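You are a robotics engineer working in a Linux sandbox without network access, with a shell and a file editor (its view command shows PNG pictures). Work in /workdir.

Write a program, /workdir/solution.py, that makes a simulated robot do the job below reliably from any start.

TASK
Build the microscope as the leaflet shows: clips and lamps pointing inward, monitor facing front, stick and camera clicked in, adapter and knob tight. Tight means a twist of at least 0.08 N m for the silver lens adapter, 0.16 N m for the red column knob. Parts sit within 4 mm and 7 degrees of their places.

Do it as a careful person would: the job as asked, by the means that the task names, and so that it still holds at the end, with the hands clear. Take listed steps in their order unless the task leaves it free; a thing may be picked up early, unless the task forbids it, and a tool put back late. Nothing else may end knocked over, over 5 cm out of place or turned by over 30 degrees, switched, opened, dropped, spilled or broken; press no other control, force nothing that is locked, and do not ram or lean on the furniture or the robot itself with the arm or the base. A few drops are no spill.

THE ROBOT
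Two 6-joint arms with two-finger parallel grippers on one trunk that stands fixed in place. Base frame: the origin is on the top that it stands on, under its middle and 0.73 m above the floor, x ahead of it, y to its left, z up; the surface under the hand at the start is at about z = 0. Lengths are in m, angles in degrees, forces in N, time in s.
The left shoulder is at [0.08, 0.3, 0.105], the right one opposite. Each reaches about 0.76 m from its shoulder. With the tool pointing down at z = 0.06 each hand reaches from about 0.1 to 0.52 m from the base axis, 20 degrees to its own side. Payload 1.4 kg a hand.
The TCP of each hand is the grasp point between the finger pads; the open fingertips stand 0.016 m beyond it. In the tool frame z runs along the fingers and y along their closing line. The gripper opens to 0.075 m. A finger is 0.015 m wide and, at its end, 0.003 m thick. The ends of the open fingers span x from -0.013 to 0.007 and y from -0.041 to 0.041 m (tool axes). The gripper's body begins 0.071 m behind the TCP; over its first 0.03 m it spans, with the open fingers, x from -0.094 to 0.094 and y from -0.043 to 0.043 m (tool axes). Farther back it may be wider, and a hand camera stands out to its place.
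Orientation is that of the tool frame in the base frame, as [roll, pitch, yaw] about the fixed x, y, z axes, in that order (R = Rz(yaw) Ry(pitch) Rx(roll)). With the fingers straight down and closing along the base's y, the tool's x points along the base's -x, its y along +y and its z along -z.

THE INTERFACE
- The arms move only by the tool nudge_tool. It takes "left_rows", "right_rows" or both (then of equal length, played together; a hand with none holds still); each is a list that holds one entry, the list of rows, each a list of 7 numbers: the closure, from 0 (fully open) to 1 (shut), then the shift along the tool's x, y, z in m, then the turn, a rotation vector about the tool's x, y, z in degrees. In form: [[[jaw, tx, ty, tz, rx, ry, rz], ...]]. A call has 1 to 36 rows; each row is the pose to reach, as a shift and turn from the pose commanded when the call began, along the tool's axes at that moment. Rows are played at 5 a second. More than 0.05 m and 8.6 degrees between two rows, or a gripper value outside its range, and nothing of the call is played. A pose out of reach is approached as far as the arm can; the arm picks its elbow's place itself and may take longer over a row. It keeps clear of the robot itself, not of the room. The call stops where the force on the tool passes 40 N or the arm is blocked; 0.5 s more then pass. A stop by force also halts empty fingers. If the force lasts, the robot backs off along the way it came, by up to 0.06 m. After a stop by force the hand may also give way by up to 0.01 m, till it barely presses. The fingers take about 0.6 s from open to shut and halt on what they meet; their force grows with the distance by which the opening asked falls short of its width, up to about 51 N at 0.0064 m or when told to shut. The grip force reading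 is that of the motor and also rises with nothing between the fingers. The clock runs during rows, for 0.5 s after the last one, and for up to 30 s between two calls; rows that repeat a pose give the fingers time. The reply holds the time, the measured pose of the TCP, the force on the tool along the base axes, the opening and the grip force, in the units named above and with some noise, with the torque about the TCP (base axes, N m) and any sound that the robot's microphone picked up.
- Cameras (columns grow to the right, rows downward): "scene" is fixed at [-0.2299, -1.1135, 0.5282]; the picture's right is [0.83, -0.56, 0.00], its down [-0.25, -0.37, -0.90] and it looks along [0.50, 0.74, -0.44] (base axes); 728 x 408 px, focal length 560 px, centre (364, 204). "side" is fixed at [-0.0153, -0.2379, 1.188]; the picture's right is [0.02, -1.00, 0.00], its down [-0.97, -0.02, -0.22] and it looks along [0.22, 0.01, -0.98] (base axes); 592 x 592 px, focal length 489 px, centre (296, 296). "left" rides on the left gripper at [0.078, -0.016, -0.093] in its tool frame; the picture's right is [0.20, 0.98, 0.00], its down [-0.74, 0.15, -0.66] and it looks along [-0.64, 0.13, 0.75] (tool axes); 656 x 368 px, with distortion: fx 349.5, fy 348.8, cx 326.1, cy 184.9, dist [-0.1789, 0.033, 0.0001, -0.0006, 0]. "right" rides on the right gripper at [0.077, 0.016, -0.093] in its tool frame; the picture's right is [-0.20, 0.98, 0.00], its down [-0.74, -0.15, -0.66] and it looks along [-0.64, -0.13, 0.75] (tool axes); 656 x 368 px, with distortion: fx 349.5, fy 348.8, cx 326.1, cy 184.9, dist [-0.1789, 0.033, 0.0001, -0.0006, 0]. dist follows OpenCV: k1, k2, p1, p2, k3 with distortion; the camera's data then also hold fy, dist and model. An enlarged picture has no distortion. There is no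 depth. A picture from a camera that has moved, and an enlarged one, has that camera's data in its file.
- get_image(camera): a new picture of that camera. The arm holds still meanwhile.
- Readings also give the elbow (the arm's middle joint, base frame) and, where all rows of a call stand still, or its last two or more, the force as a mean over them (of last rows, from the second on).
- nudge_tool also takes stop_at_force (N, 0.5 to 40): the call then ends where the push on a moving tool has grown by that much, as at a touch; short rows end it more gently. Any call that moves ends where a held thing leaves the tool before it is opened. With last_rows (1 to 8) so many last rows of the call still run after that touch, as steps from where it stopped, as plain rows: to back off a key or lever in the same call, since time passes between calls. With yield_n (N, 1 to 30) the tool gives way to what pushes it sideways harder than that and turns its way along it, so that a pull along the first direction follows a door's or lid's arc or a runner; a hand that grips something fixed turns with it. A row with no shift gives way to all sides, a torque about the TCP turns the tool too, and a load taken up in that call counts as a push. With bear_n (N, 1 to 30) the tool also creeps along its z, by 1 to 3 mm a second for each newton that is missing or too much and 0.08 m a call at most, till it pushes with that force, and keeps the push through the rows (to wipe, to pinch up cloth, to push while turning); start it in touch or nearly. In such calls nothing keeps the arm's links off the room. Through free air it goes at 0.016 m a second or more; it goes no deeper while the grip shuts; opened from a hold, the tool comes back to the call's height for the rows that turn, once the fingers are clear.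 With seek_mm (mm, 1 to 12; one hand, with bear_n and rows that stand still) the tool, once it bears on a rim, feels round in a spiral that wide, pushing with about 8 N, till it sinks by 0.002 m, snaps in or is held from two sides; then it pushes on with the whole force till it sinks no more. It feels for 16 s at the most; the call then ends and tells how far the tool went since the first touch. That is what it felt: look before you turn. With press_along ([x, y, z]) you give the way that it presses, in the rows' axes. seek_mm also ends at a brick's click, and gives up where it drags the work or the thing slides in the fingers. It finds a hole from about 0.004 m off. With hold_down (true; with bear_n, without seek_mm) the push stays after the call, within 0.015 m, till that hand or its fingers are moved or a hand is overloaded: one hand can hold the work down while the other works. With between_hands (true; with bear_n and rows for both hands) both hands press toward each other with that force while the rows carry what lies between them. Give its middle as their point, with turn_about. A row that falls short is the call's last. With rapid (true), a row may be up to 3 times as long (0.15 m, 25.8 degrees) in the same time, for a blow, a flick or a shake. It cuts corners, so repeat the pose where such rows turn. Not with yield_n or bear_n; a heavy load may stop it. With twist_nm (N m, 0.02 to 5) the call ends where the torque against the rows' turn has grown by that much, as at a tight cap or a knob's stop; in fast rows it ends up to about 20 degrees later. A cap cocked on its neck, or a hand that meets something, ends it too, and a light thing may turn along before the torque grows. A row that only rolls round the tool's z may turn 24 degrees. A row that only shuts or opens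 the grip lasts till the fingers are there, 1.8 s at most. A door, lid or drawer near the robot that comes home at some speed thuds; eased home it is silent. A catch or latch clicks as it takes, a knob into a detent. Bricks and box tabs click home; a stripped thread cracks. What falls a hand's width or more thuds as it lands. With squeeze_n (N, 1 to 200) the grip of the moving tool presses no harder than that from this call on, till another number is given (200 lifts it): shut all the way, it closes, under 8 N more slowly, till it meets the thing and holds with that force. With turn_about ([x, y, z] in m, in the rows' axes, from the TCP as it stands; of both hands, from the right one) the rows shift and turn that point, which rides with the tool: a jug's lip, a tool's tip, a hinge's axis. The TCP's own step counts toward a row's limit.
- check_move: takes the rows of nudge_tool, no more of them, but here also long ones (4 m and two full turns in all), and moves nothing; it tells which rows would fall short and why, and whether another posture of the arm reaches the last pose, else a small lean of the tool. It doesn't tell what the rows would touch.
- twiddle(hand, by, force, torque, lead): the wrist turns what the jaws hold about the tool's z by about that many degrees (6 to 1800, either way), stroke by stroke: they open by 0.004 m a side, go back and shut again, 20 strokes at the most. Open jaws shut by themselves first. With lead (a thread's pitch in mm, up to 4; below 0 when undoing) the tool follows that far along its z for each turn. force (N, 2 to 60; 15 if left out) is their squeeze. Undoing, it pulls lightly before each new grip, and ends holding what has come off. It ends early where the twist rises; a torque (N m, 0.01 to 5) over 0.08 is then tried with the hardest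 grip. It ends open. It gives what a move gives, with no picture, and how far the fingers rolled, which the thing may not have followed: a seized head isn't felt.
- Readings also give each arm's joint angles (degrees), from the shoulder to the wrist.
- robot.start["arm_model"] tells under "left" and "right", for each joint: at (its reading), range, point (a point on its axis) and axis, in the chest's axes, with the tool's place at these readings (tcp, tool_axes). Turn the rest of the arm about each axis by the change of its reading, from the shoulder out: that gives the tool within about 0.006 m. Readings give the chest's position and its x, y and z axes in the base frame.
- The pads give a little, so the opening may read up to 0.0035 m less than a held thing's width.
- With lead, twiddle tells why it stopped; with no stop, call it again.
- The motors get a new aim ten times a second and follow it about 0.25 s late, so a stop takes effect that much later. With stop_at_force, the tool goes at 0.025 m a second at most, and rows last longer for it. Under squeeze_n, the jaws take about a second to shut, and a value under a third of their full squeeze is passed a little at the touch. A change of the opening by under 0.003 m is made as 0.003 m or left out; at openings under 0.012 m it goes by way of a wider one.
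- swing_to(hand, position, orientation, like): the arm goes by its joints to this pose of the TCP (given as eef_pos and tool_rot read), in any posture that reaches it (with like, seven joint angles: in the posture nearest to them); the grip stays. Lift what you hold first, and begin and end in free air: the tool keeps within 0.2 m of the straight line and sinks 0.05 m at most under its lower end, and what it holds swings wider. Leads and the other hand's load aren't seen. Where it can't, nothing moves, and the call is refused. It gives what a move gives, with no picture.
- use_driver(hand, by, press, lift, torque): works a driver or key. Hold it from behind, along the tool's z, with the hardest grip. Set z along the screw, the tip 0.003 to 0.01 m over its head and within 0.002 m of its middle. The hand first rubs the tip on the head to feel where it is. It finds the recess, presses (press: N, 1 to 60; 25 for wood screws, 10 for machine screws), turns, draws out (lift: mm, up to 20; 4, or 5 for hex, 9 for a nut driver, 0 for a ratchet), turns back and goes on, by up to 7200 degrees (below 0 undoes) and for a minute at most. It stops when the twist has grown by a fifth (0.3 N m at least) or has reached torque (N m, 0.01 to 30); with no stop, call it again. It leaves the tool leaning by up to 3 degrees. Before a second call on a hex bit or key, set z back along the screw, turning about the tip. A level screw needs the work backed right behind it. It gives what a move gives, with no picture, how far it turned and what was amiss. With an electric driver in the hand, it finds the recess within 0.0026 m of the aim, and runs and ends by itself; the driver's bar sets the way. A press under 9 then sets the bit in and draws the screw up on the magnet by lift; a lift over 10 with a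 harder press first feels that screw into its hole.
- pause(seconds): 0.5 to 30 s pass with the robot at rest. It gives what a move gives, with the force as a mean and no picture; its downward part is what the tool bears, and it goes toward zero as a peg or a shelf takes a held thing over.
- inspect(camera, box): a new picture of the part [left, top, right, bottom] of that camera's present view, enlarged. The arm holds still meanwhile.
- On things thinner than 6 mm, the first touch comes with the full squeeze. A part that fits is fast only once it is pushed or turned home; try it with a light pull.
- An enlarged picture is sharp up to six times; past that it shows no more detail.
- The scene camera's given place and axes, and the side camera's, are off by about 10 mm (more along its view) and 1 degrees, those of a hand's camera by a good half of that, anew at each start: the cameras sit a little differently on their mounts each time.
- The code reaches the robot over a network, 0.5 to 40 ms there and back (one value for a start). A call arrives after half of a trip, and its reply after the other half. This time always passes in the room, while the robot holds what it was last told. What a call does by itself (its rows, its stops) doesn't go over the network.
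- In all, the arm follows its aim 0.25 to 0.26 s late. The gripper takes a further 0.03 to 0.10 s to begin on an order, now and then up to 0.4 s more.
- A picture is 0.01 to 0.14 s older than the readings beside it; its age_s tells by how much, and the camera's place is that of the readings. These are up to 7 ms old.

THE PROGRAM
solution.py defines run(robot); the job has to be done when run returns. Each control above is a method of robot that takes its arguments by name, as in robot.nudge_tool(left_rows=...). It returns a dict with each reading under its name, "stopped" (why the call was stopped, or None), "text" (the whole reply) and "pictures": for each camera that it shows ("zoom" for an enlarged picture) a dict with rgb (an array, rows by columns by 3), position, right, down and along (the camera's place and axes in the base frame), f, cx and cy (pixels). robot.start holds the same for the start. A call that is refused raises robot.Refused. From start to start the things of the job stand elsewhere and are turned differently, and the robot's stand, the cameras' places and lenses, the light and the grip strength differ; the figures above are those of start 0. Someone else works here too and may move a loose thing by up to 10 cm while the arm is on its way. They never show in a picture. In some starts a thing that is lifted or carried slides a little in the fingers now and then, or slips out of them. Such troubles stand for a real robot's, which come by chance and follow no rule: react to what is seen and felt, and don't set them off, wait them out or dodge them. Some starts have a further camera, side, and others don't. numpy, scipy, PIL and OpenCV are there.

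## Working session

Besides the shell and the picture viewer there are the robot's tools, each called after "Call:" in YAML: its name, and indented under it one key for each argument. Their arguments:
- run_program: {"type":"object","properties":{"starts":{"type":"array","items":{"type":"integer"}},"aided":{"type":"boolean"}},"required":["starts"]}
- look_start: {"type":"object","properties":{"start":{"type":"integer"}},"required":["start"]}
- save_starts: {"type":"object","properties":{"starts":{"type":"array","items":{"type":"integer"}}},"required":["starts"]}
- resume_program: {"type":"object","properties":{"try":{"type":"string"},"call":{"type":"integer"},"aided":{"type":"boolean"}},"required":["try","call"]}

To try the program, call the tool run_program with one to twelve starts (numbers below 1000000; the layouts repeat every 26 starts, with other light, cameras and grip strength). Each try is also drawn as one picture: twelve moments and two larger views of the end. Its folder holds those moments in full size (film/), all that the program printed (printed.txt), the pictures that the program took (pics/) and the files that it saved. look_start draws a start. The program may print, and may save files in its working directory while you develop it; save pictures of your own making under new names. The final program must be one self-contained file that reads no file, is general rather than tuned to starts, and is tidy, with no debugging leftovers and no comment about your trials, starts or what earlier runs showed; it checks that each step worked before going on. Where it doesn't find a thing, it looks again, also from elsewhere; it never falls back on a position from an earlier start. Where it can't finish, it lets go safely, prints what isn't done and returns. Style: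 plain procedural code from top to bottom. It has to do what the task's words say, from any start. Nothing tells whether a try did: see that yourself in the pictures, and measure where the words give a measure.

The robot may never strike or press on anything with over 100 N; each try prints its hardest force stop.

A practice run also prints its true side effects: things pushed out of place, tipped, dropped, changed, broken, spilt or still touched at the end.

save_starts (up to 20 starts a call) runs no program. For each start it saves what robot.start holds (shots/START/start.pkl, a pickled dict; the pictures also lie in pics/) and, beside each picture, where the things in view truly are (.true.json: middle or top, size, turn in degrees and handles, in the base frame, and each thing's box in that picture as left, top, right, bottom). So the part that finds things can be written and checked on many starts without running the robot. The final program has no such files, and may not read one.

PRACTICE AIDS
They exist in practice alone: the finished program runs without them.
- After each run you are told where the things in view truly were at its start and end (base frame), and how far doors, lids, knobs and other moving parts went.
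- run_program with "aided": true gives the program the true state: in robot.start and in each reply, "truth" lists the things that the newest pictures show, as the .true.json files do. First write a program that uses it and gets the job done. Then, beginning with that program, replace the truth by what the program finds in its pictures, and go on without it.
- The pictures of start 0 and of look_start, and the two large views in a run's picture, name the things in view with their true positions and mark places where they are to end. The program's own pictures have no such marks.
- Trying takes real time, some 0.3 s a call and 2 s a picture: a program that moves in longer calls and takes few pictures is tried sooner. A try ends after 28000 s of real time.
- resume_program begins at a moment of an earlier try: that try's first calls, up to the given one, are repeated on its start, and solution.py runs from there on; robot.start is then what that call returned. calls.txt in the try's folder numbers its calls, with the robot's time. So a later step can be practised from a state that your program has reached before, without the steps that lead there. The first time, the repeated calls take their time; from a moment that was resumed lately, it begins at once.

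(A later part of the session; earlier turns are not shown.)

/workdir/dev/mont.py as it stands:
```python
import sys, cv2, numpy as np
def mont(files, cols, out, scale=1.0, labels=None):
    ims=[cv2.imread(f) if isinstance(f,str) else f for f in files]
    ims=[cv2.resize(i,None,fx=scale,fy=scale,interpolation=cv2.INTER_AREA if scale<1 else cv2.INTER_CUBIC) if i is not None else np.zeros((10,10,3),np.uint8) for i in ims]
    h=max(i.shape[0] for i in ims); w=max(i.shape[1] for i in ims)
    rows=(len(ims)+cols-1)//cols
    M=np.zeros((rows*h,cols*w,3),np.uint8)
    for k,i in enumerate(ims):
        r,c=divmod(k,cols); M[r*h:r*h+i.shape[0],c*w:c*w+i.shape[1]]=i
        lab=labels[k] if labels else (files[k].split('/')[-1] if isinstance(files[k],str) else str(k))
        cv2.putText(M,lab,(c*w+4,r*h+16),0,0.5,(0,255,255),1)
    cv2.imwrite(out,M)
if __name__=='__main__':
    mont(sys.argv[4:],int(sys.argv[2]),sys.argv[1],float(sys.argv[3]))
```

View /workdir/tmp/a.png

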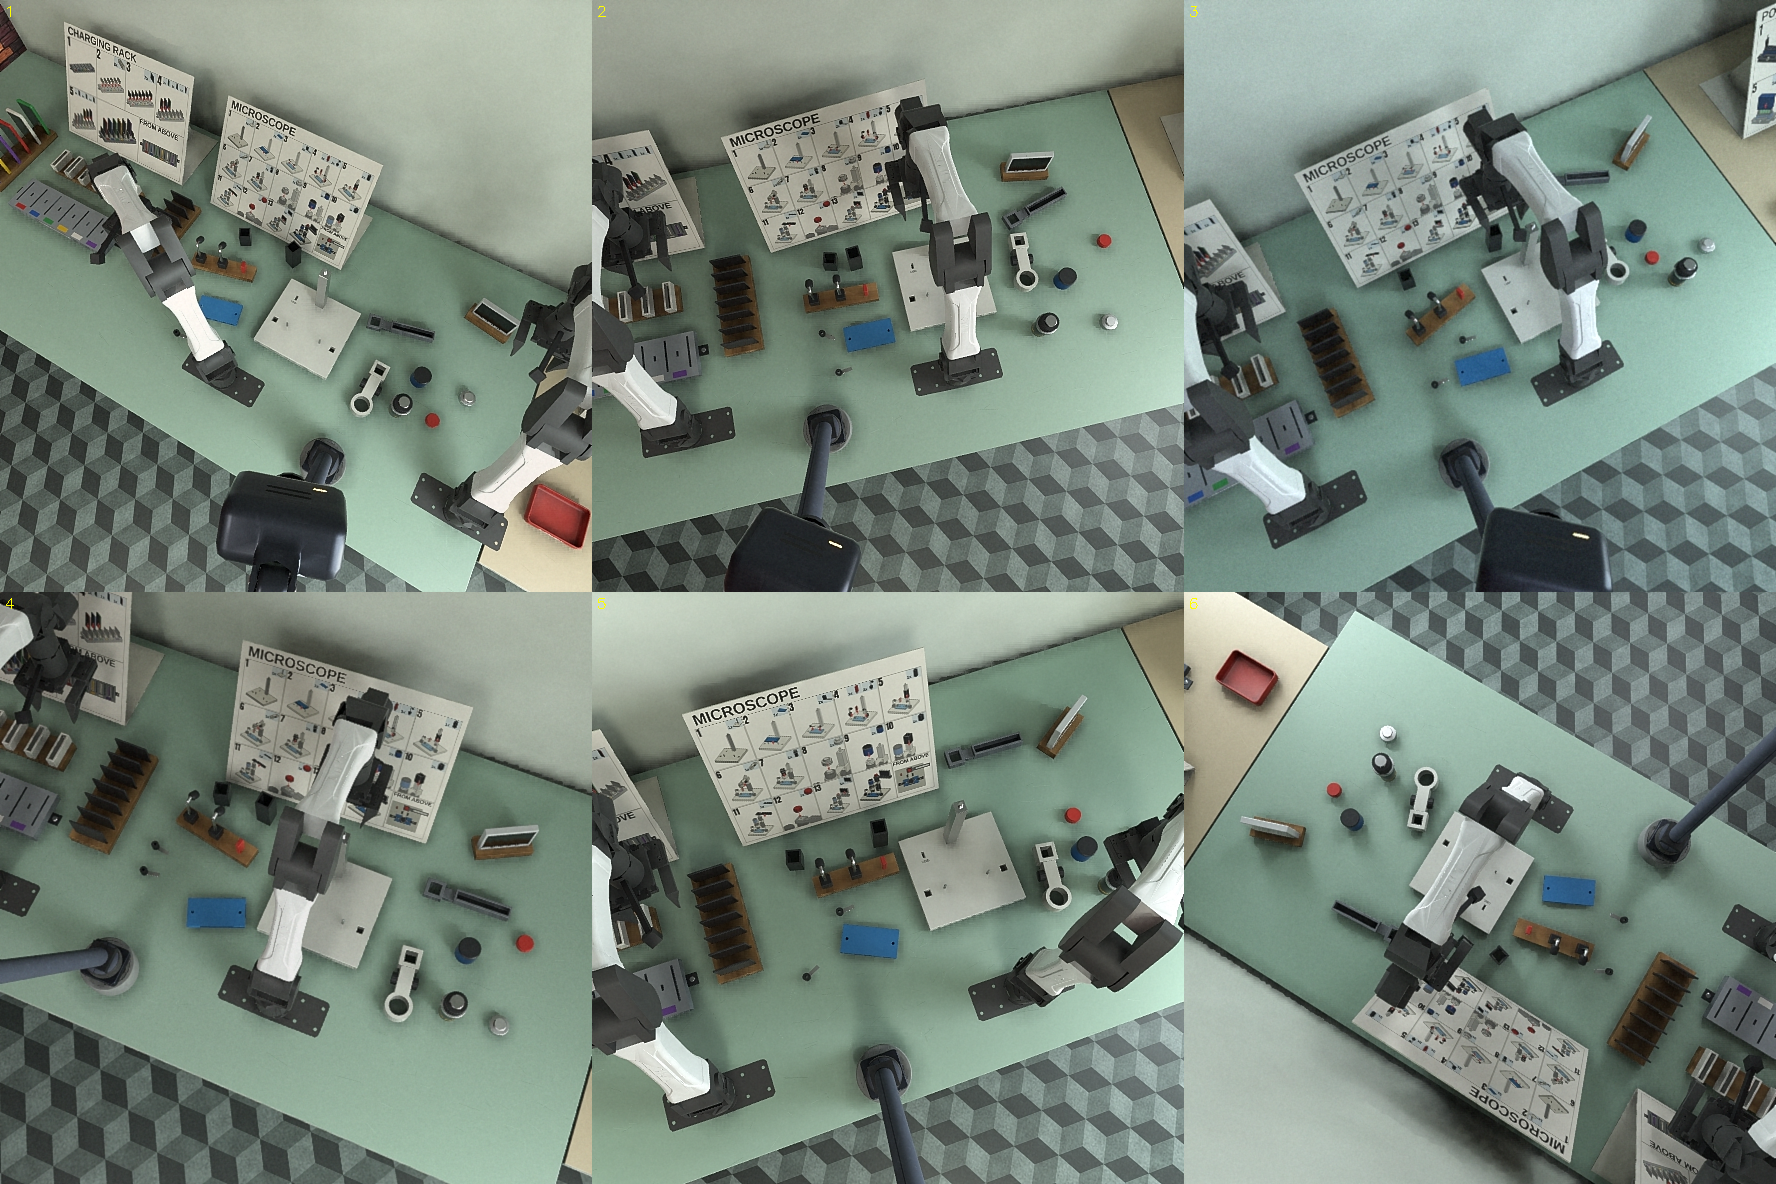

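View /workdir/tmp/b.png

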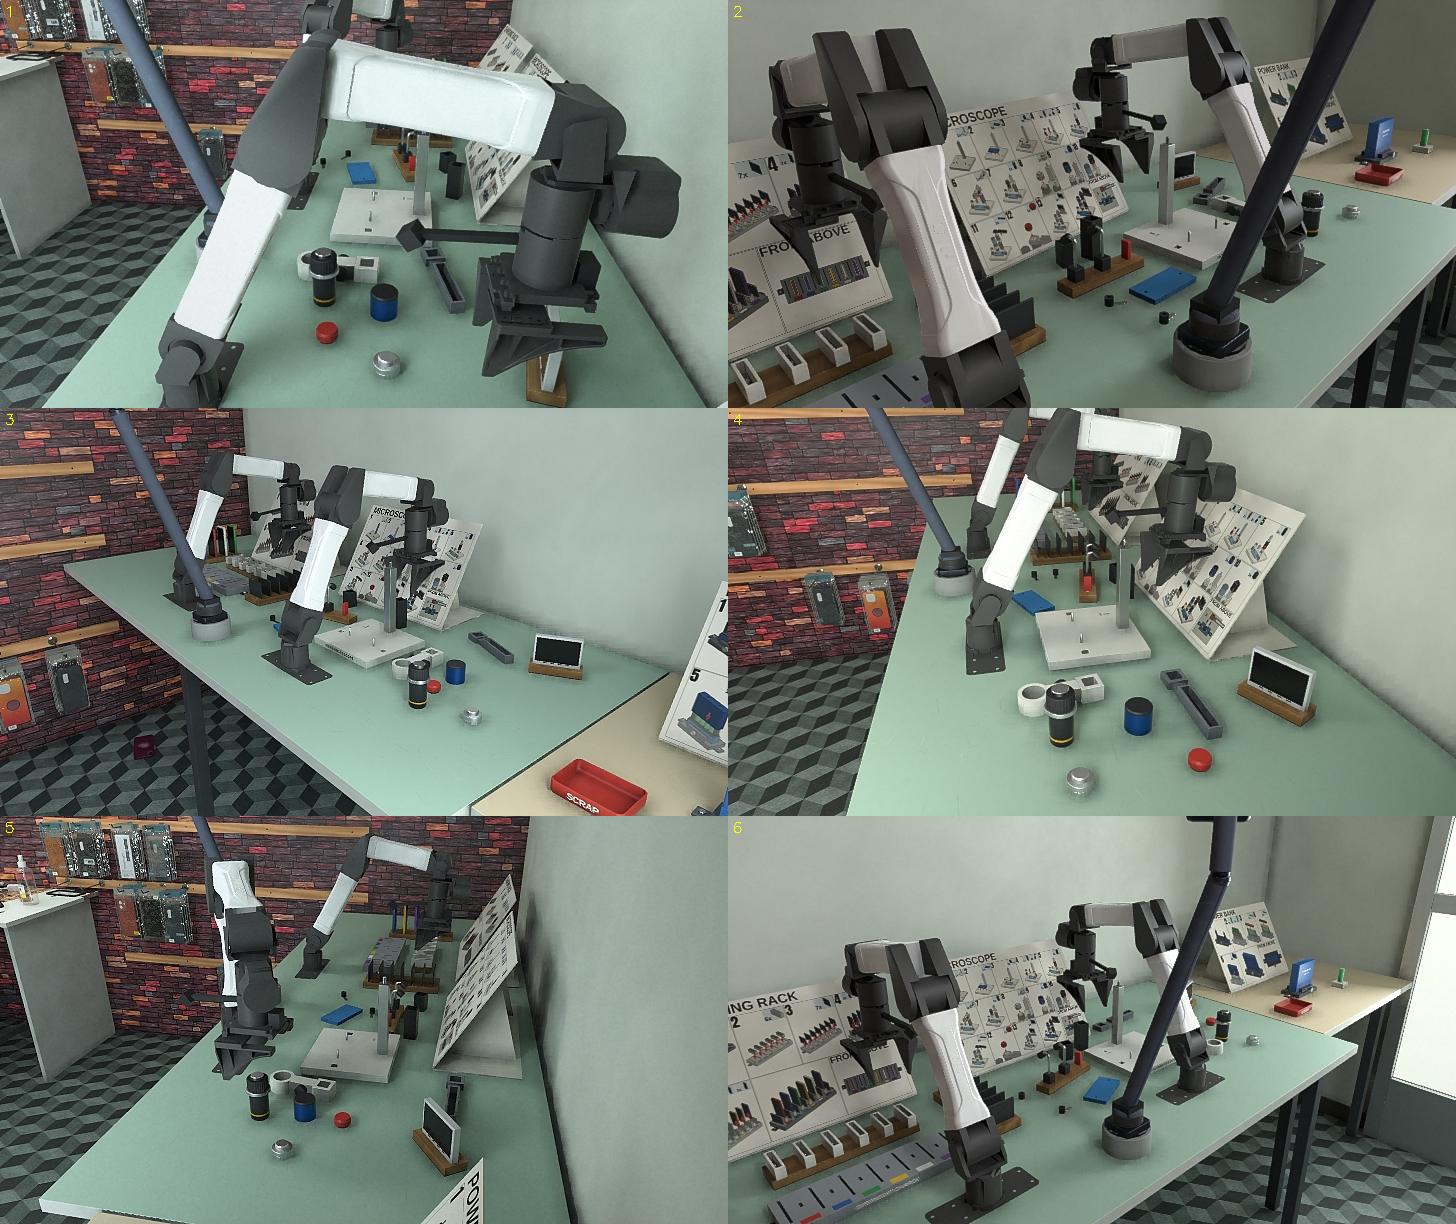

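```bash
cd /workdir; python3 -c "
import json
names=['blue stage plate','stage clip','spot lamp','long column sleeve','short column sleeve','focus arm','zoom lens','grey monitor bracket','small monitor','red memory stick','silver lens adapter','blue camera','red column knob']
allth={}
for s in range(26):
    th={}
    for c in ['scene','side','left','right']:
        d=json.load(open(f'shots/{s}/pics/000_{c}.true.json'))
        for t in d['things']:
            th[(t['name'],tuple(t['centre']))]=t
    allth[s]=list(th.values())
others=set(t['name'] for s in allth for t in allth[s])-set(names)
print(others)
for n in names:
    print(n, set(tuple(t['size']) for s in allth for t in allth[s] if t['name']==n), set(tuple(t['foot_top_z']) for s in allth for t in allth[s] if t['name']==n))
for s in range(26):
    print(s,' '.join('%s(%d,%d,%d)'%(''.join(w[0] for w in t['name'].split()),t['centre'][0]*1000,t['centre'][1]*1000,t['yaw']) for n in names for t in allth[s] if t['name']==n))
"

```

```text
{'white dock', 'black divider'}
blue stage plate {(0.11, 0.056, 0.01)} {(0.0, 0.01)}
stage clip {(0.038, 0.015, 0.014)} {(0.0, 0.014)}
spot lamp {(0.043, 0.022, 0.09)} {(0.006, 0.096)}
long column sleeve {(0.03, 0.03, 0.078)} {(0.0, 0.078)}
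short column sleeve {(0.03, 0.03, 0.046)} {(0.0, 0.046)}
focus arm {(0.05, 0.137, 0.028)} {(0.0, 0.028)}
zoom lens {(0.046, 0.046, 0.092)} {(0.0, 0.092)}
grey monitor bracket {(0.165, 0.036, 0.022)} {(0.0, 0.022)}
small monitor {(0.1, 0.014, 0.08)} {(0.005, 0.085)}
red memory stick {(0.009, 0.018, 0.046)} {(0.008, 0.054)}
silver lens adapter {(0.036, 0.036, 0.024)} {(0.0, 0.024)}
blue camera {(0.042, 0.042, 0.041)} {(0.0, 0.041)}
red column knob {(0.032, 0.031, 0.018)} {(0.0, 0.018)}
0 bsp(241,-112,-90) sc(267,-5,-101) sc(163,-121,-60) sl(328,-21,-1) sl(327,-81,-1) lcs(400,-169,-115) scs(404,-58,-120) fa(263,-520,-96) zl(191,-606,-68) gmb(483,-525,-105) sm(437,-751,-110) rms(315,-139,-91) sla(248,-691,-97) bc(295,-603,-63) rck(381,-621,-113)
1 bsp(196,399,-76) sc(95,445,-80) sc(144,508,-120) sl(302,516,13) sl(316,458,14) lcs(414,306,-112) scs(405,449,-61) fa(199,-21,-91) zl(189,-95,-69) gmb(375,-23,-77) sm(498,-210,-100) rms(319,399,-76) sla(292,-229,-86) bc(282,-113,-89) rck(206,-177,-111)
2 bsp(182,-127,-90) sc(115,-55,-82) sc(202,-34,-123) sl(294,-23,-2) sl(291,-83,-2) lcs(357,-131,-86) scs(367,-76,-105) fa(271,-511,-95) zl(112,-507,-72) gmb(400,-582,-73) sm(500,-585,-99) rms(279,-140,-92) sla(93,-664,-102) bc(211,-594,-76) rck(282,-717,-73)
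3 bsp(163,-124,-101) sc(233,-123,-100) sc(174,-27,-89) sl(303,-34,15) sl(319,-92,15) lcs(408,-277,-99) scs(413,-61,-95) fa(260,-490,-89) zl(144,-607,-117) gmb(472,-533,-112) sm(484,-701,-61) rms(324,-151,-75) sla(181,-714,-66) bc(283,-584,-79) rck(212,-586,-95)
4 bsp(173,-135,-68) sc(199,19,-80) sc(252,21,-98) sl(339,-15,-12) sl(327,-73,-12) lcs(395,-144,-95) scs(398,-48,-76) fa(176,-510,-84) zl(162,-602,-78) gmb(375,-567,-88) sm(509,-594,-62) rms(305,-128,-102) sla(170,-693,-96) bc(278,-598,-122) rck(335,-693,-117)
5 bsp(239,-52,-115) sc(315,-26,-84) sc(218,74,-63) sl(385,-8,-1) sl(384,-68,-1) lcs(431,-137,-96) scs(438,37,-105) fa(243,-434,-98) zl(191,-536,-70) gmb(548,-409,-92) sm(532,-579,-56) rms(373,-126,-91) sla(268,-636,-79) bc(274,-517,-85) rck(350,-529,-106)
6 bsp(190,-121,-64) sc(185,1,-83) sc(301,30,-59) sl(297,-35,12) sl(309,-94,12) lcs(406,-252,-101) scs(386,-179,-106) fa(183,-496,-70) zl(172,-594,-68) gmb(471,-454,-86) sm(407,-730,-71) rms(310,-153,-78) sla(97,-639,-79) bc(302,-601,-84) rck(265,-674,-91)
7 bsp(152,-104,-66) sc(150,14,-68) sc(283,25,-77) sl(312,-52,-2) sl(310,-112,-2) lcs(378,-153,-97) scs(423,-29,-66) fa(279,-509,-86) zl(127,-577,-89) gmb(509,-437,-67) sm(498,-664,-74) rms(297,-169,-92) sla(209,-718,-103) bc(298,-581,-102) rck(329,-686,-86)
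8 bsp(153,-134,-81) sc(221,48,-90) sc(258,-102,-124) sl(324,-18,0) sl(324,-78,0) lcs(379,-131,-71) scs(392,-74,-72) fa(279,-471,-87) zl(226,-584,-100) gmb(408,-535,-77) sm(431,-710,-61) rms(314,-136,-90) sla(220,-716,-123) bc(306,-560,-54) rck(339,-676,-103)
9 bsp(139,-108,-128) sc(317,20,-57) sc(184,2,-75) sl(324,-54,-8) sl(315,-114,-8) lcs(433,-131,-70) scs(422,-54,-102) fa(214,-497,-108) zl(190,-585,-98) gmb(427,-446,-74) sm(471,-625,-61) rms(296,-170,-98) sla(116,-665,-124) bc(254,-582,-94) rck(291,-658,-114)
10 bsp(125,9,-87) sc(121,233,-91) sc(251,167,-58) sl(388,253,1) sl(389,193,1) lcs(478,16,-98) scs(443,203,-100) fa(333,-236,-81) zl(234,-320,-104) gmb(532,-266,-125) sm(547,-421,-75) rms(379,135,-89) sla(228,-439,-77) bc(359,-314,-89) rck(411,-340,-90)
11 bsp(238,-124,-86) sc(119,-6,-117) sc(277,-18,-84) sl(350,-46,16) sl(366,-104,16) lcs(454,-154,-92) scs(434,-15,-117) fa(241,-520,-90) zl(286,-611,-75) gmb(514,-430,-96) sm(434,-752,-122) rms(371,-163,-74) sla(172,-648,-127) bc(369,-572,-114) rck(254,-717,-56)
12 bsp(237,-126,-109) sc(117,-8,-98) sc(159,-23,-93) sl(330,-11,5) sl(335,-71,5) lcs(395,-196,-116) scs(397,-141,-76) fa(167,-509,-89) zl(112,-583,-67) gmb(435,-548,-108) sm(376,-717,-112) rms(330,-129,-85) sla(211,-702,-86) bc(266,-598,-109) rck(289,-715,-83)
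13 bsp(157,-139,-63) sc(57,-91,-65) sc(184,-12,-96) sl(334,-56,-3) sl(331,-116,-3) lcs(418,-194,-98) scs(424,-61,-122) fa(219,-476,-95) zl(144,-572,-56) gmb(407,-470,-97) sm(472,-734,-111) rms(318,-173,-93) sla(122,-688,-56) bc(304,-585,-114) rck(272,-697,-51)
14 bsp(189,-100,-83) sc(79,-69,-111) sc(306,25,-90) sl(329,-44,-14) sl(315,-102,-14) lcs(391,-136,-82) scs(403,-69,-75) fa(275,-484,-97) zl(97,-578,-65) gmb(447,-538,-103) sm(503,-718,-118) rms(290,-156,-104) sla(205,-649,-68) bc(250,-569,-100) rck(372,-659,-99)
15 bsp(192,-135,-53) sc(268,-28,-100) sc(214,28,-59) sl(328,-21,3) sl(331,-81,3) lcs(399,-144,-97) scs(391,-28,-76) fa(226,-490,-100) zl(229,-574,-82) gmb(393,-548,-87) sm(482,-644,-57) rms(324,-139,-87) sla(122,-582,-100) bc(300,-601,-68) rck(184,-663,-115)
16 bsp(115,-123,-89) sc(162,-14,-69) sc(175,-96,-71) sl(333,-42,4) sl(337,-102,4) lcs(400,-124,-97) scs(404,-50,-92) fa(188,-494,-114) zl(121,-599,-123) gmb(434,-441,-112) sm(490,-609,-99) rms(330,-161,-86) sla(158,-693,-90) bc(232,-609,-62) rck(333,-547,-128)
17 bsp(141,-105,-111) sc(303,26,-125) sc(235,-98,-59) sl(308,-48,1) sl(309,-108,1) lcs(371,-155,-108) scs(385,-69,-100) fa(206,-527,-93) zl(154,-605,-68) gmb(395,-564,-90) sm(477,-604,-105) rms(300,-166,-89) sla(238,-714,-127) bc(330,-504,-84) rck(233,-651,-122)
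18 bsp(257,123,-80) sc(177,234,-125) sc(242,256,-76) sl(377,249,1) sl(379,189,1) lcs(451,120,-106) scs(435,193,-105) fa(194,-218,-97) zl(165,-323,-90) gmb(506,-208,-96) sm(524,-378,-82) rms(369,131,-89) sla(254,-315,-88) bc(349,-325,-79) rck(305,-453,-93)
19 bsp(171,-135,-99) sc(182,-5,-120) sc(276,46,-104) sl(337,-24,-15) sl(322,-82,-15) lcs(396,-218,-95) scs(392,-63,-92) fa(248,-513,-85) zl(112,-504,-79) gmb(444,-459,-75) sm(506,-649,-77) rms(297,-135,-105) sla(323,-600,-95) bc(243,-604,-94) rck(396,-667,-114)
20 bsp(222,127,-63) sc(202,250,-125) sc(396,116,-90) sl(342,242,5) sl(347,183,5) lcs(455,85,-73) scs(445,152,-62) fa(273,-249,-109) zl(197,-340,-78) gmb(406,-300,-96) sm(574,-400,-80) rms(341,124,-85) sla(257,-417,-109) bc(262,-336,-92) rck(377,-452,-64)
21 bsp(164,24,-89) sc(269,124,-108) sc(276,236,-69) sl(390,235,-15) sl(375,177,-15) lcs(451,62,-125) scs(450,160,-96) fa(253,-237,-81) zl(165,-325,-126) gmb(508,-238,-65) sm(409,-451,-87) rms(350,124,-105) sla(244,-370,-128) bc(378,-315,-115) rck(309,-447,-112)
22 bsp(158,-126,-84) sc(225,-90,-83) sc(171,-12,-58) sl(318,-8,13) sl(331,-67,13) lcs(400,-224,-77) scs(406,-96,-119) fa(145,-477,-86) zl(202,-584,-102) gmb(500,-496,-71) sm(423,-729,-115) rms(333,-126,-77) sla(189,-685,-89) bc(293,-584,-119) rck(393,-617,-125)
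23 bsp(126,-132,-107) sc(245,-95,-101) sc(163,1,-61) sl(333,-27,4) sl(337,-86,4) lcs(398,-178,-64) scs(396,-122,-88) fa(248,-502,-99) zl(130,-484,-64) gmb(446,-499,-82) sm(486,-677,-117) rms(330,-145,-86) sla(239,-718,-97) bc(222,-586,-63) rck(296,-670,-92)
24 bsp(127,-120,-118) sc(123,-4,-122) sc(208,11,-122) sl(338,-59,-1) sl(337,-119,-1) lcs(394,-126,-65) scs(421,-70,-121) fa(254,-510,-88) zl(85,-503,-55) gmb(499,-508,-103) sm(385,-763,-97) rms(325,-177,-91) sla(150,-644,-73) bc(225,-610,-115) rck(324,-605,-86)
25 bsp(180,-117,-92) sc(242,-122,-91) sc(257,40,-62) sl(320,-34,-9) sl(310,-93,-9) lcs(379,-140,-117) scs(386,-53,-74) fa(225,-471,-92) zl(95,-532,-109) gmb(456,-558,-78) sm(440,-748,-79) rms(290,-148,-99) sla(101,-666,-60) bc(309,-582,-60) rck(348,-717,-116)
```

Call:
look_start:
  start: 5

```text
time_s: 0.0
left_eef_pos: [0.3978, 0.2951, 0.1151]
left_tool_rot: [-179.5, -0.3, 180.0]
left_contact_force: [0.2, -0.5, 0.5]
left_wrist_torque: [-0.04, -0.02, 0.0]
left_opening: 0.075
left_gripper_force: 0.0
left_joint angles: [0.5, 24.9, 0.0, 76.5, 78.9, 89.5, 0.5]
left_elbow: [0.1909, 0.2988, 0.3449]
right_eef_pos: [0.1599, -0.5463, 0.1236]
right_tool_rot: [-179.7, -0.3, 179.9]
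right_contact_force: [-0.2, 0.5, -0.2]
right_wrist_torque: [0.02, 0.02, 0.03]
right_opening: 0.075
right_gripper_force: 0.0
right_joint angles: [-59.5, 2.8, 0.0, 102.1, 75.0, 90.4, -59.3]
right_elbow: [0.077, -0.3283, 0.3692]
chest position: [0.0001, -0.0, 0.105]
chest axes: [[1.0, 0.0, 0.0], [0.0, 1.0, 0.0], [0.0, 0.0, 1.0]]
pictures: runs/003_start5/pics/000_scene.png, runs/003_start5/pics/000_right.png, runs/003_start5/pics/000_left.png, runs/003_start5/pics/000_side.png
```

View /workdir/runs/003_start5/pics/000_side.png

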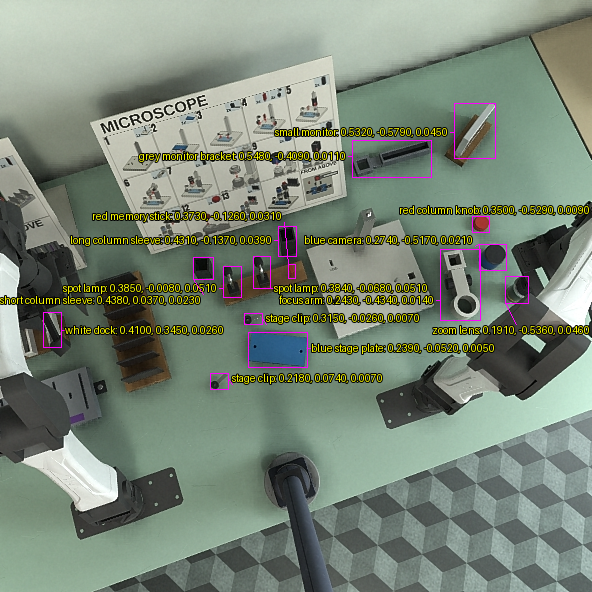

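```bash
cd /workdir; cat > solution.py <<'EOF'
import numpy as np
def run(robot):
    print(robot.start.keys())
    print(robot.start.get('truth'))
    for box in ([85,50,220,160],[170,50,350,160],[100,130,240,260],[210,110,355,240],[300,200,440,345],[430,205,520,325],[210,235,315,400],[345,95,505,190]):
        r=robot.inspect(camera='side',box=box)
        print({k:(v if k!='rgb' else v.shape) for k,v in r['pictures']['zoom'].items()})
        print(r['text'][:300])
EOF
```

```text
(no output)
```

Call:
run_program:
  starts: [5]
  aided: true

```text
start 5: the program ran to its end; ended at 0 s after 8 calls; force stops 0; side effects: none; picture: runs/004_start5/film.png
truly, at the start (base frame, m): blue stage plate middle [0.239, -0.052, 0.005], turned -115.0 degrees; stage clip middle [0.315, -0.026, 0.007], turned -84.0 degrees; spot lamp middle [0.385, -0.008, 0.051], turned -1.0 degrees; stage clip middle [0.218, 0.074, 0.007], turned -63.0 degrees; spot lamp middle [0.384, -0.068, 0.051], turned -1.0 degrees; long column sleeve middle [0.431, -0.137, 0.039], turned -96.0 degrees; short column sleeve middle [0.438, 0.037, 0.023], turned -105.0 degrees; focus arm middle [0.243, -0.434, 0.014], turned -98.0 degrees; zoom lens middle [0.191, -0.536, 0.046], turned -70.0 degrees; grey monitor bracket middle [0.548, -0.409, 0.011], turned -92.0 degrees; small monitor middle [0.532, -0.579, 0.045], turned -56.0 degrees; red memory stick middle [0.373, -0.126, 0.031], turned -91.0 degrees; silver lens adapter middle [0.268, -0.636, 0.012], turned -79.0 degrees; blue camera middle [0.274, -0.517, 0.021], turned -85.0 degrees; red column knob middle [0.35, -0.529, 0.009], turned -106.0 degrees; white dock middle [0.41, 0.345, 0.026], turned -90.0 degrees
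truly, at the end (base frame, m): blue stage plate middle [0.239, -0.052, 0.005], turned -115.0 degrees; stage clip middle [0.315, -0.026, 0.007], turned -84.0 degrees; spot lamp middle [0.385, -0.008, 0.051], turned -1.0 degrees; stage clip middle [0.218, 0.074, 0.007], turned -63.0 degrees; spot lamp middle [0.384, -0.068, 0.051], turned -1.0 degrees; long column sleeve middle [0.431, -0.137, 0.039], turned -96.0 degrees; short column sleeve middle [0.438, 0.037, 0.023], turned -105.0 degrees; focus arm middle [0.243, -0.434, 0.014], turned -98.0 degrees; zoom lens middle [0.191, -0.536, 0.046], turned -70.0 degrees; grey monitor bracket middle [0.548, -0.409, 0.011], turned -92.0 degrees; small monitor middle [0.532, -0.579, 0.045], turned -56.0 degrees; red memory stick middle [0.373, -0.126, 0.031], turned -91.0 degrees; silver lens adapter middle [0.268, -0.636, 0.012], turned -79.0 degrees; blue camera middle [0.274, -0.517, 0.021], turned -85.0 degrees; red column knob middle [0.35, -0.529, 0.009], turned -106.0 degrees; white dock middle [0.41, 0.345, 0.026], turned -90.0 degrees
 -90.0, 'tilt': 0, 'foot_top_z': [0.009, 0.043]}]
{'position': array([ 0.0719, -0.0317,  1.1016]), 'right': array([-0.3325, -0.9431,  0.    ]), 'down': array([-0.917 ,  0.3233, -0.2334]), 'along': array([ 0.2201, -0.0776, -0.9724]), 'f': 2485.7, 'cx': 925.3, 'cy': 1133.6, 'age_s': 0.066, 'rgb': (592, 592, 3)}
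4.39 times; it has an f, cx and cy of its own
{'position': array([ 0.0719, -0.0317,  1.1016]), 'right': array([-0.3325, -0.9431,  0.    ]), 'down': array([-0.917 ,  0.3233, -0.2334]), 'along': array([ 0.2201, -0.0776, -0.9724]), 'f': 1864.2, 'cx': 414.4, 'cy': 924.2, 'age_s': 0.096, 'rgb': (592, 592, 3)}
3.29 times; it has an f, cx and cy of its own
{'position': array([ 0.0719, -0.0317,  1.1016]), 'right': array([-0.3325, -0.9431,  0.    ]), 'down': array([-0.917 ,  0.3233, -0.2334]), 'along': array([ 0.2201, -0.0776, -0.9724]), 'f': 2396.9, 'cx': 828.8, 'cy': 723.1, 'age_s': 0.059, 'rgb': (592, 592, 3)}
4.23 times; it has an f, cx and cy of its own
{'position': array([ 0.0719, -0.0317,  1.1016]), 'right': array([-0.3325, -0.9431,  0.    ]), 'down': array([-0.917 ,  0.3233, -0.2334]), 'along': array([ 0.2201, -0.0776, -0.9724]), 'f': 2314.2, 'cx': 351.1, 'cy': 790.0, 'age_s': 0.079, 'rgb': (592, 592, 3)}
4.08 times; it has an f, cx and cy of its own
{'position': array([ 0.0719, -0.0317,  1.1016]), 'right': array([-0.3325, -0.9431,  0.    ]), 'down': array([-0.917 ,  0.3233, -0.2334]), 'along': array([ 0.2201, -0.0776, -0.9724]), 'f': 2314.2, 'cx': -6.1, 'cy': 391.9, 'age_s': 0.109, 'rgb': (592, 592, 3)}
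4.08 times; it has an f, cx and cy of its own
{'position': array([ 0.0719, -0.0317,  1.1016]), 'right': array([-0.3325, -0.9431,  0.    ]), 'down': array([-0.917 ,  0.3233, -0.2334]), 'along': array([ 0.2201, -0.0776, -0.9724]), 'f': 2796.4, 'cx': -587.1, 'cy': 448.9, 'age_s': 0.063, 'rgb': (592, 592, 3)}
4.93 times; it has an f, cx and cy of its own
{'position': array([ 0.0719, -0.0317,  1.1016]), 'right': array([-0.3325, -0.9431,  0.    ]), 'down': array([-0.917 ,  0.3233, -0.2334]), 'along': array([ 0.2201, -0.0776, -0.9724]), 'f': 2033.7, 'cx': 416.2, 'cy': 218.9, 'age_s': 0.093, 'rgb': (592, 592, 3)}
3.59 times; it has an f, cx and cy of its own
{'position': array([ 0.0719, -0.0317,  1.1016]), 'right': array([-0.3325, -0.9431,  0.    ]), 'down': array([-0.917 ,  0.3233, -0.2334]), 'along': array([ 0.2201, -0.0776, -0.9724]), 'f': 2097.3, 'cx': -181.3, 'cy': 864.0, 'age_s': 0.056, 'rgb': (592, 592, 3)}
3.70 times; it has an f, cx and cy of its own
```

```bash
cd /workdir; ls -R runs/004_start5; cat runs/004_start5/calls.txt; python3 dev/mont.py tmp/a.png 2 1.5 runs/004_start5/pics/00[1-4]*.png;  python3 dev/mont.py tmp/b.png 2 1.3 runs/004_start5/pics/00[5-8]*.png
```

```text
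runs/004_start5:
calls.txt
film
film.png
pics
printed.txt
solution.py

runs/004_start5/film:
00_0s.png
01_0s.png
02_0s.png
03_0s.png
04_0s.png
05_0s.png
06_0s.png
07_0s.png
08_0s.png
09_0s.png
10_0s.png
11_0s.png

runs/004_start5/pics:
000_left.json
000_left.png
000_right.json
000_right.png
000_scene.json
000_scene.png
000_side.json
000_side.png
001_zoom.json
001_zoom.png
002_zoom.json
002_zoom.png
003_zoom.json
003_zoom.png
004_zoom.json
004_zoom.png
005_zoom.json
005_zoom.png
006_zoom.json
006_zoom.png
007_zoom.json
007_zoom.png
008_zoom.json
008_zoom.png
1 0.0 s inspect
2 0.1 s inspect
3 0.1 s inspect
4 0.1 s inspect
5 0.1 s inspect
6 0.2 s inspect
7 0.2 s inspect
8 0.2 s inspect
```

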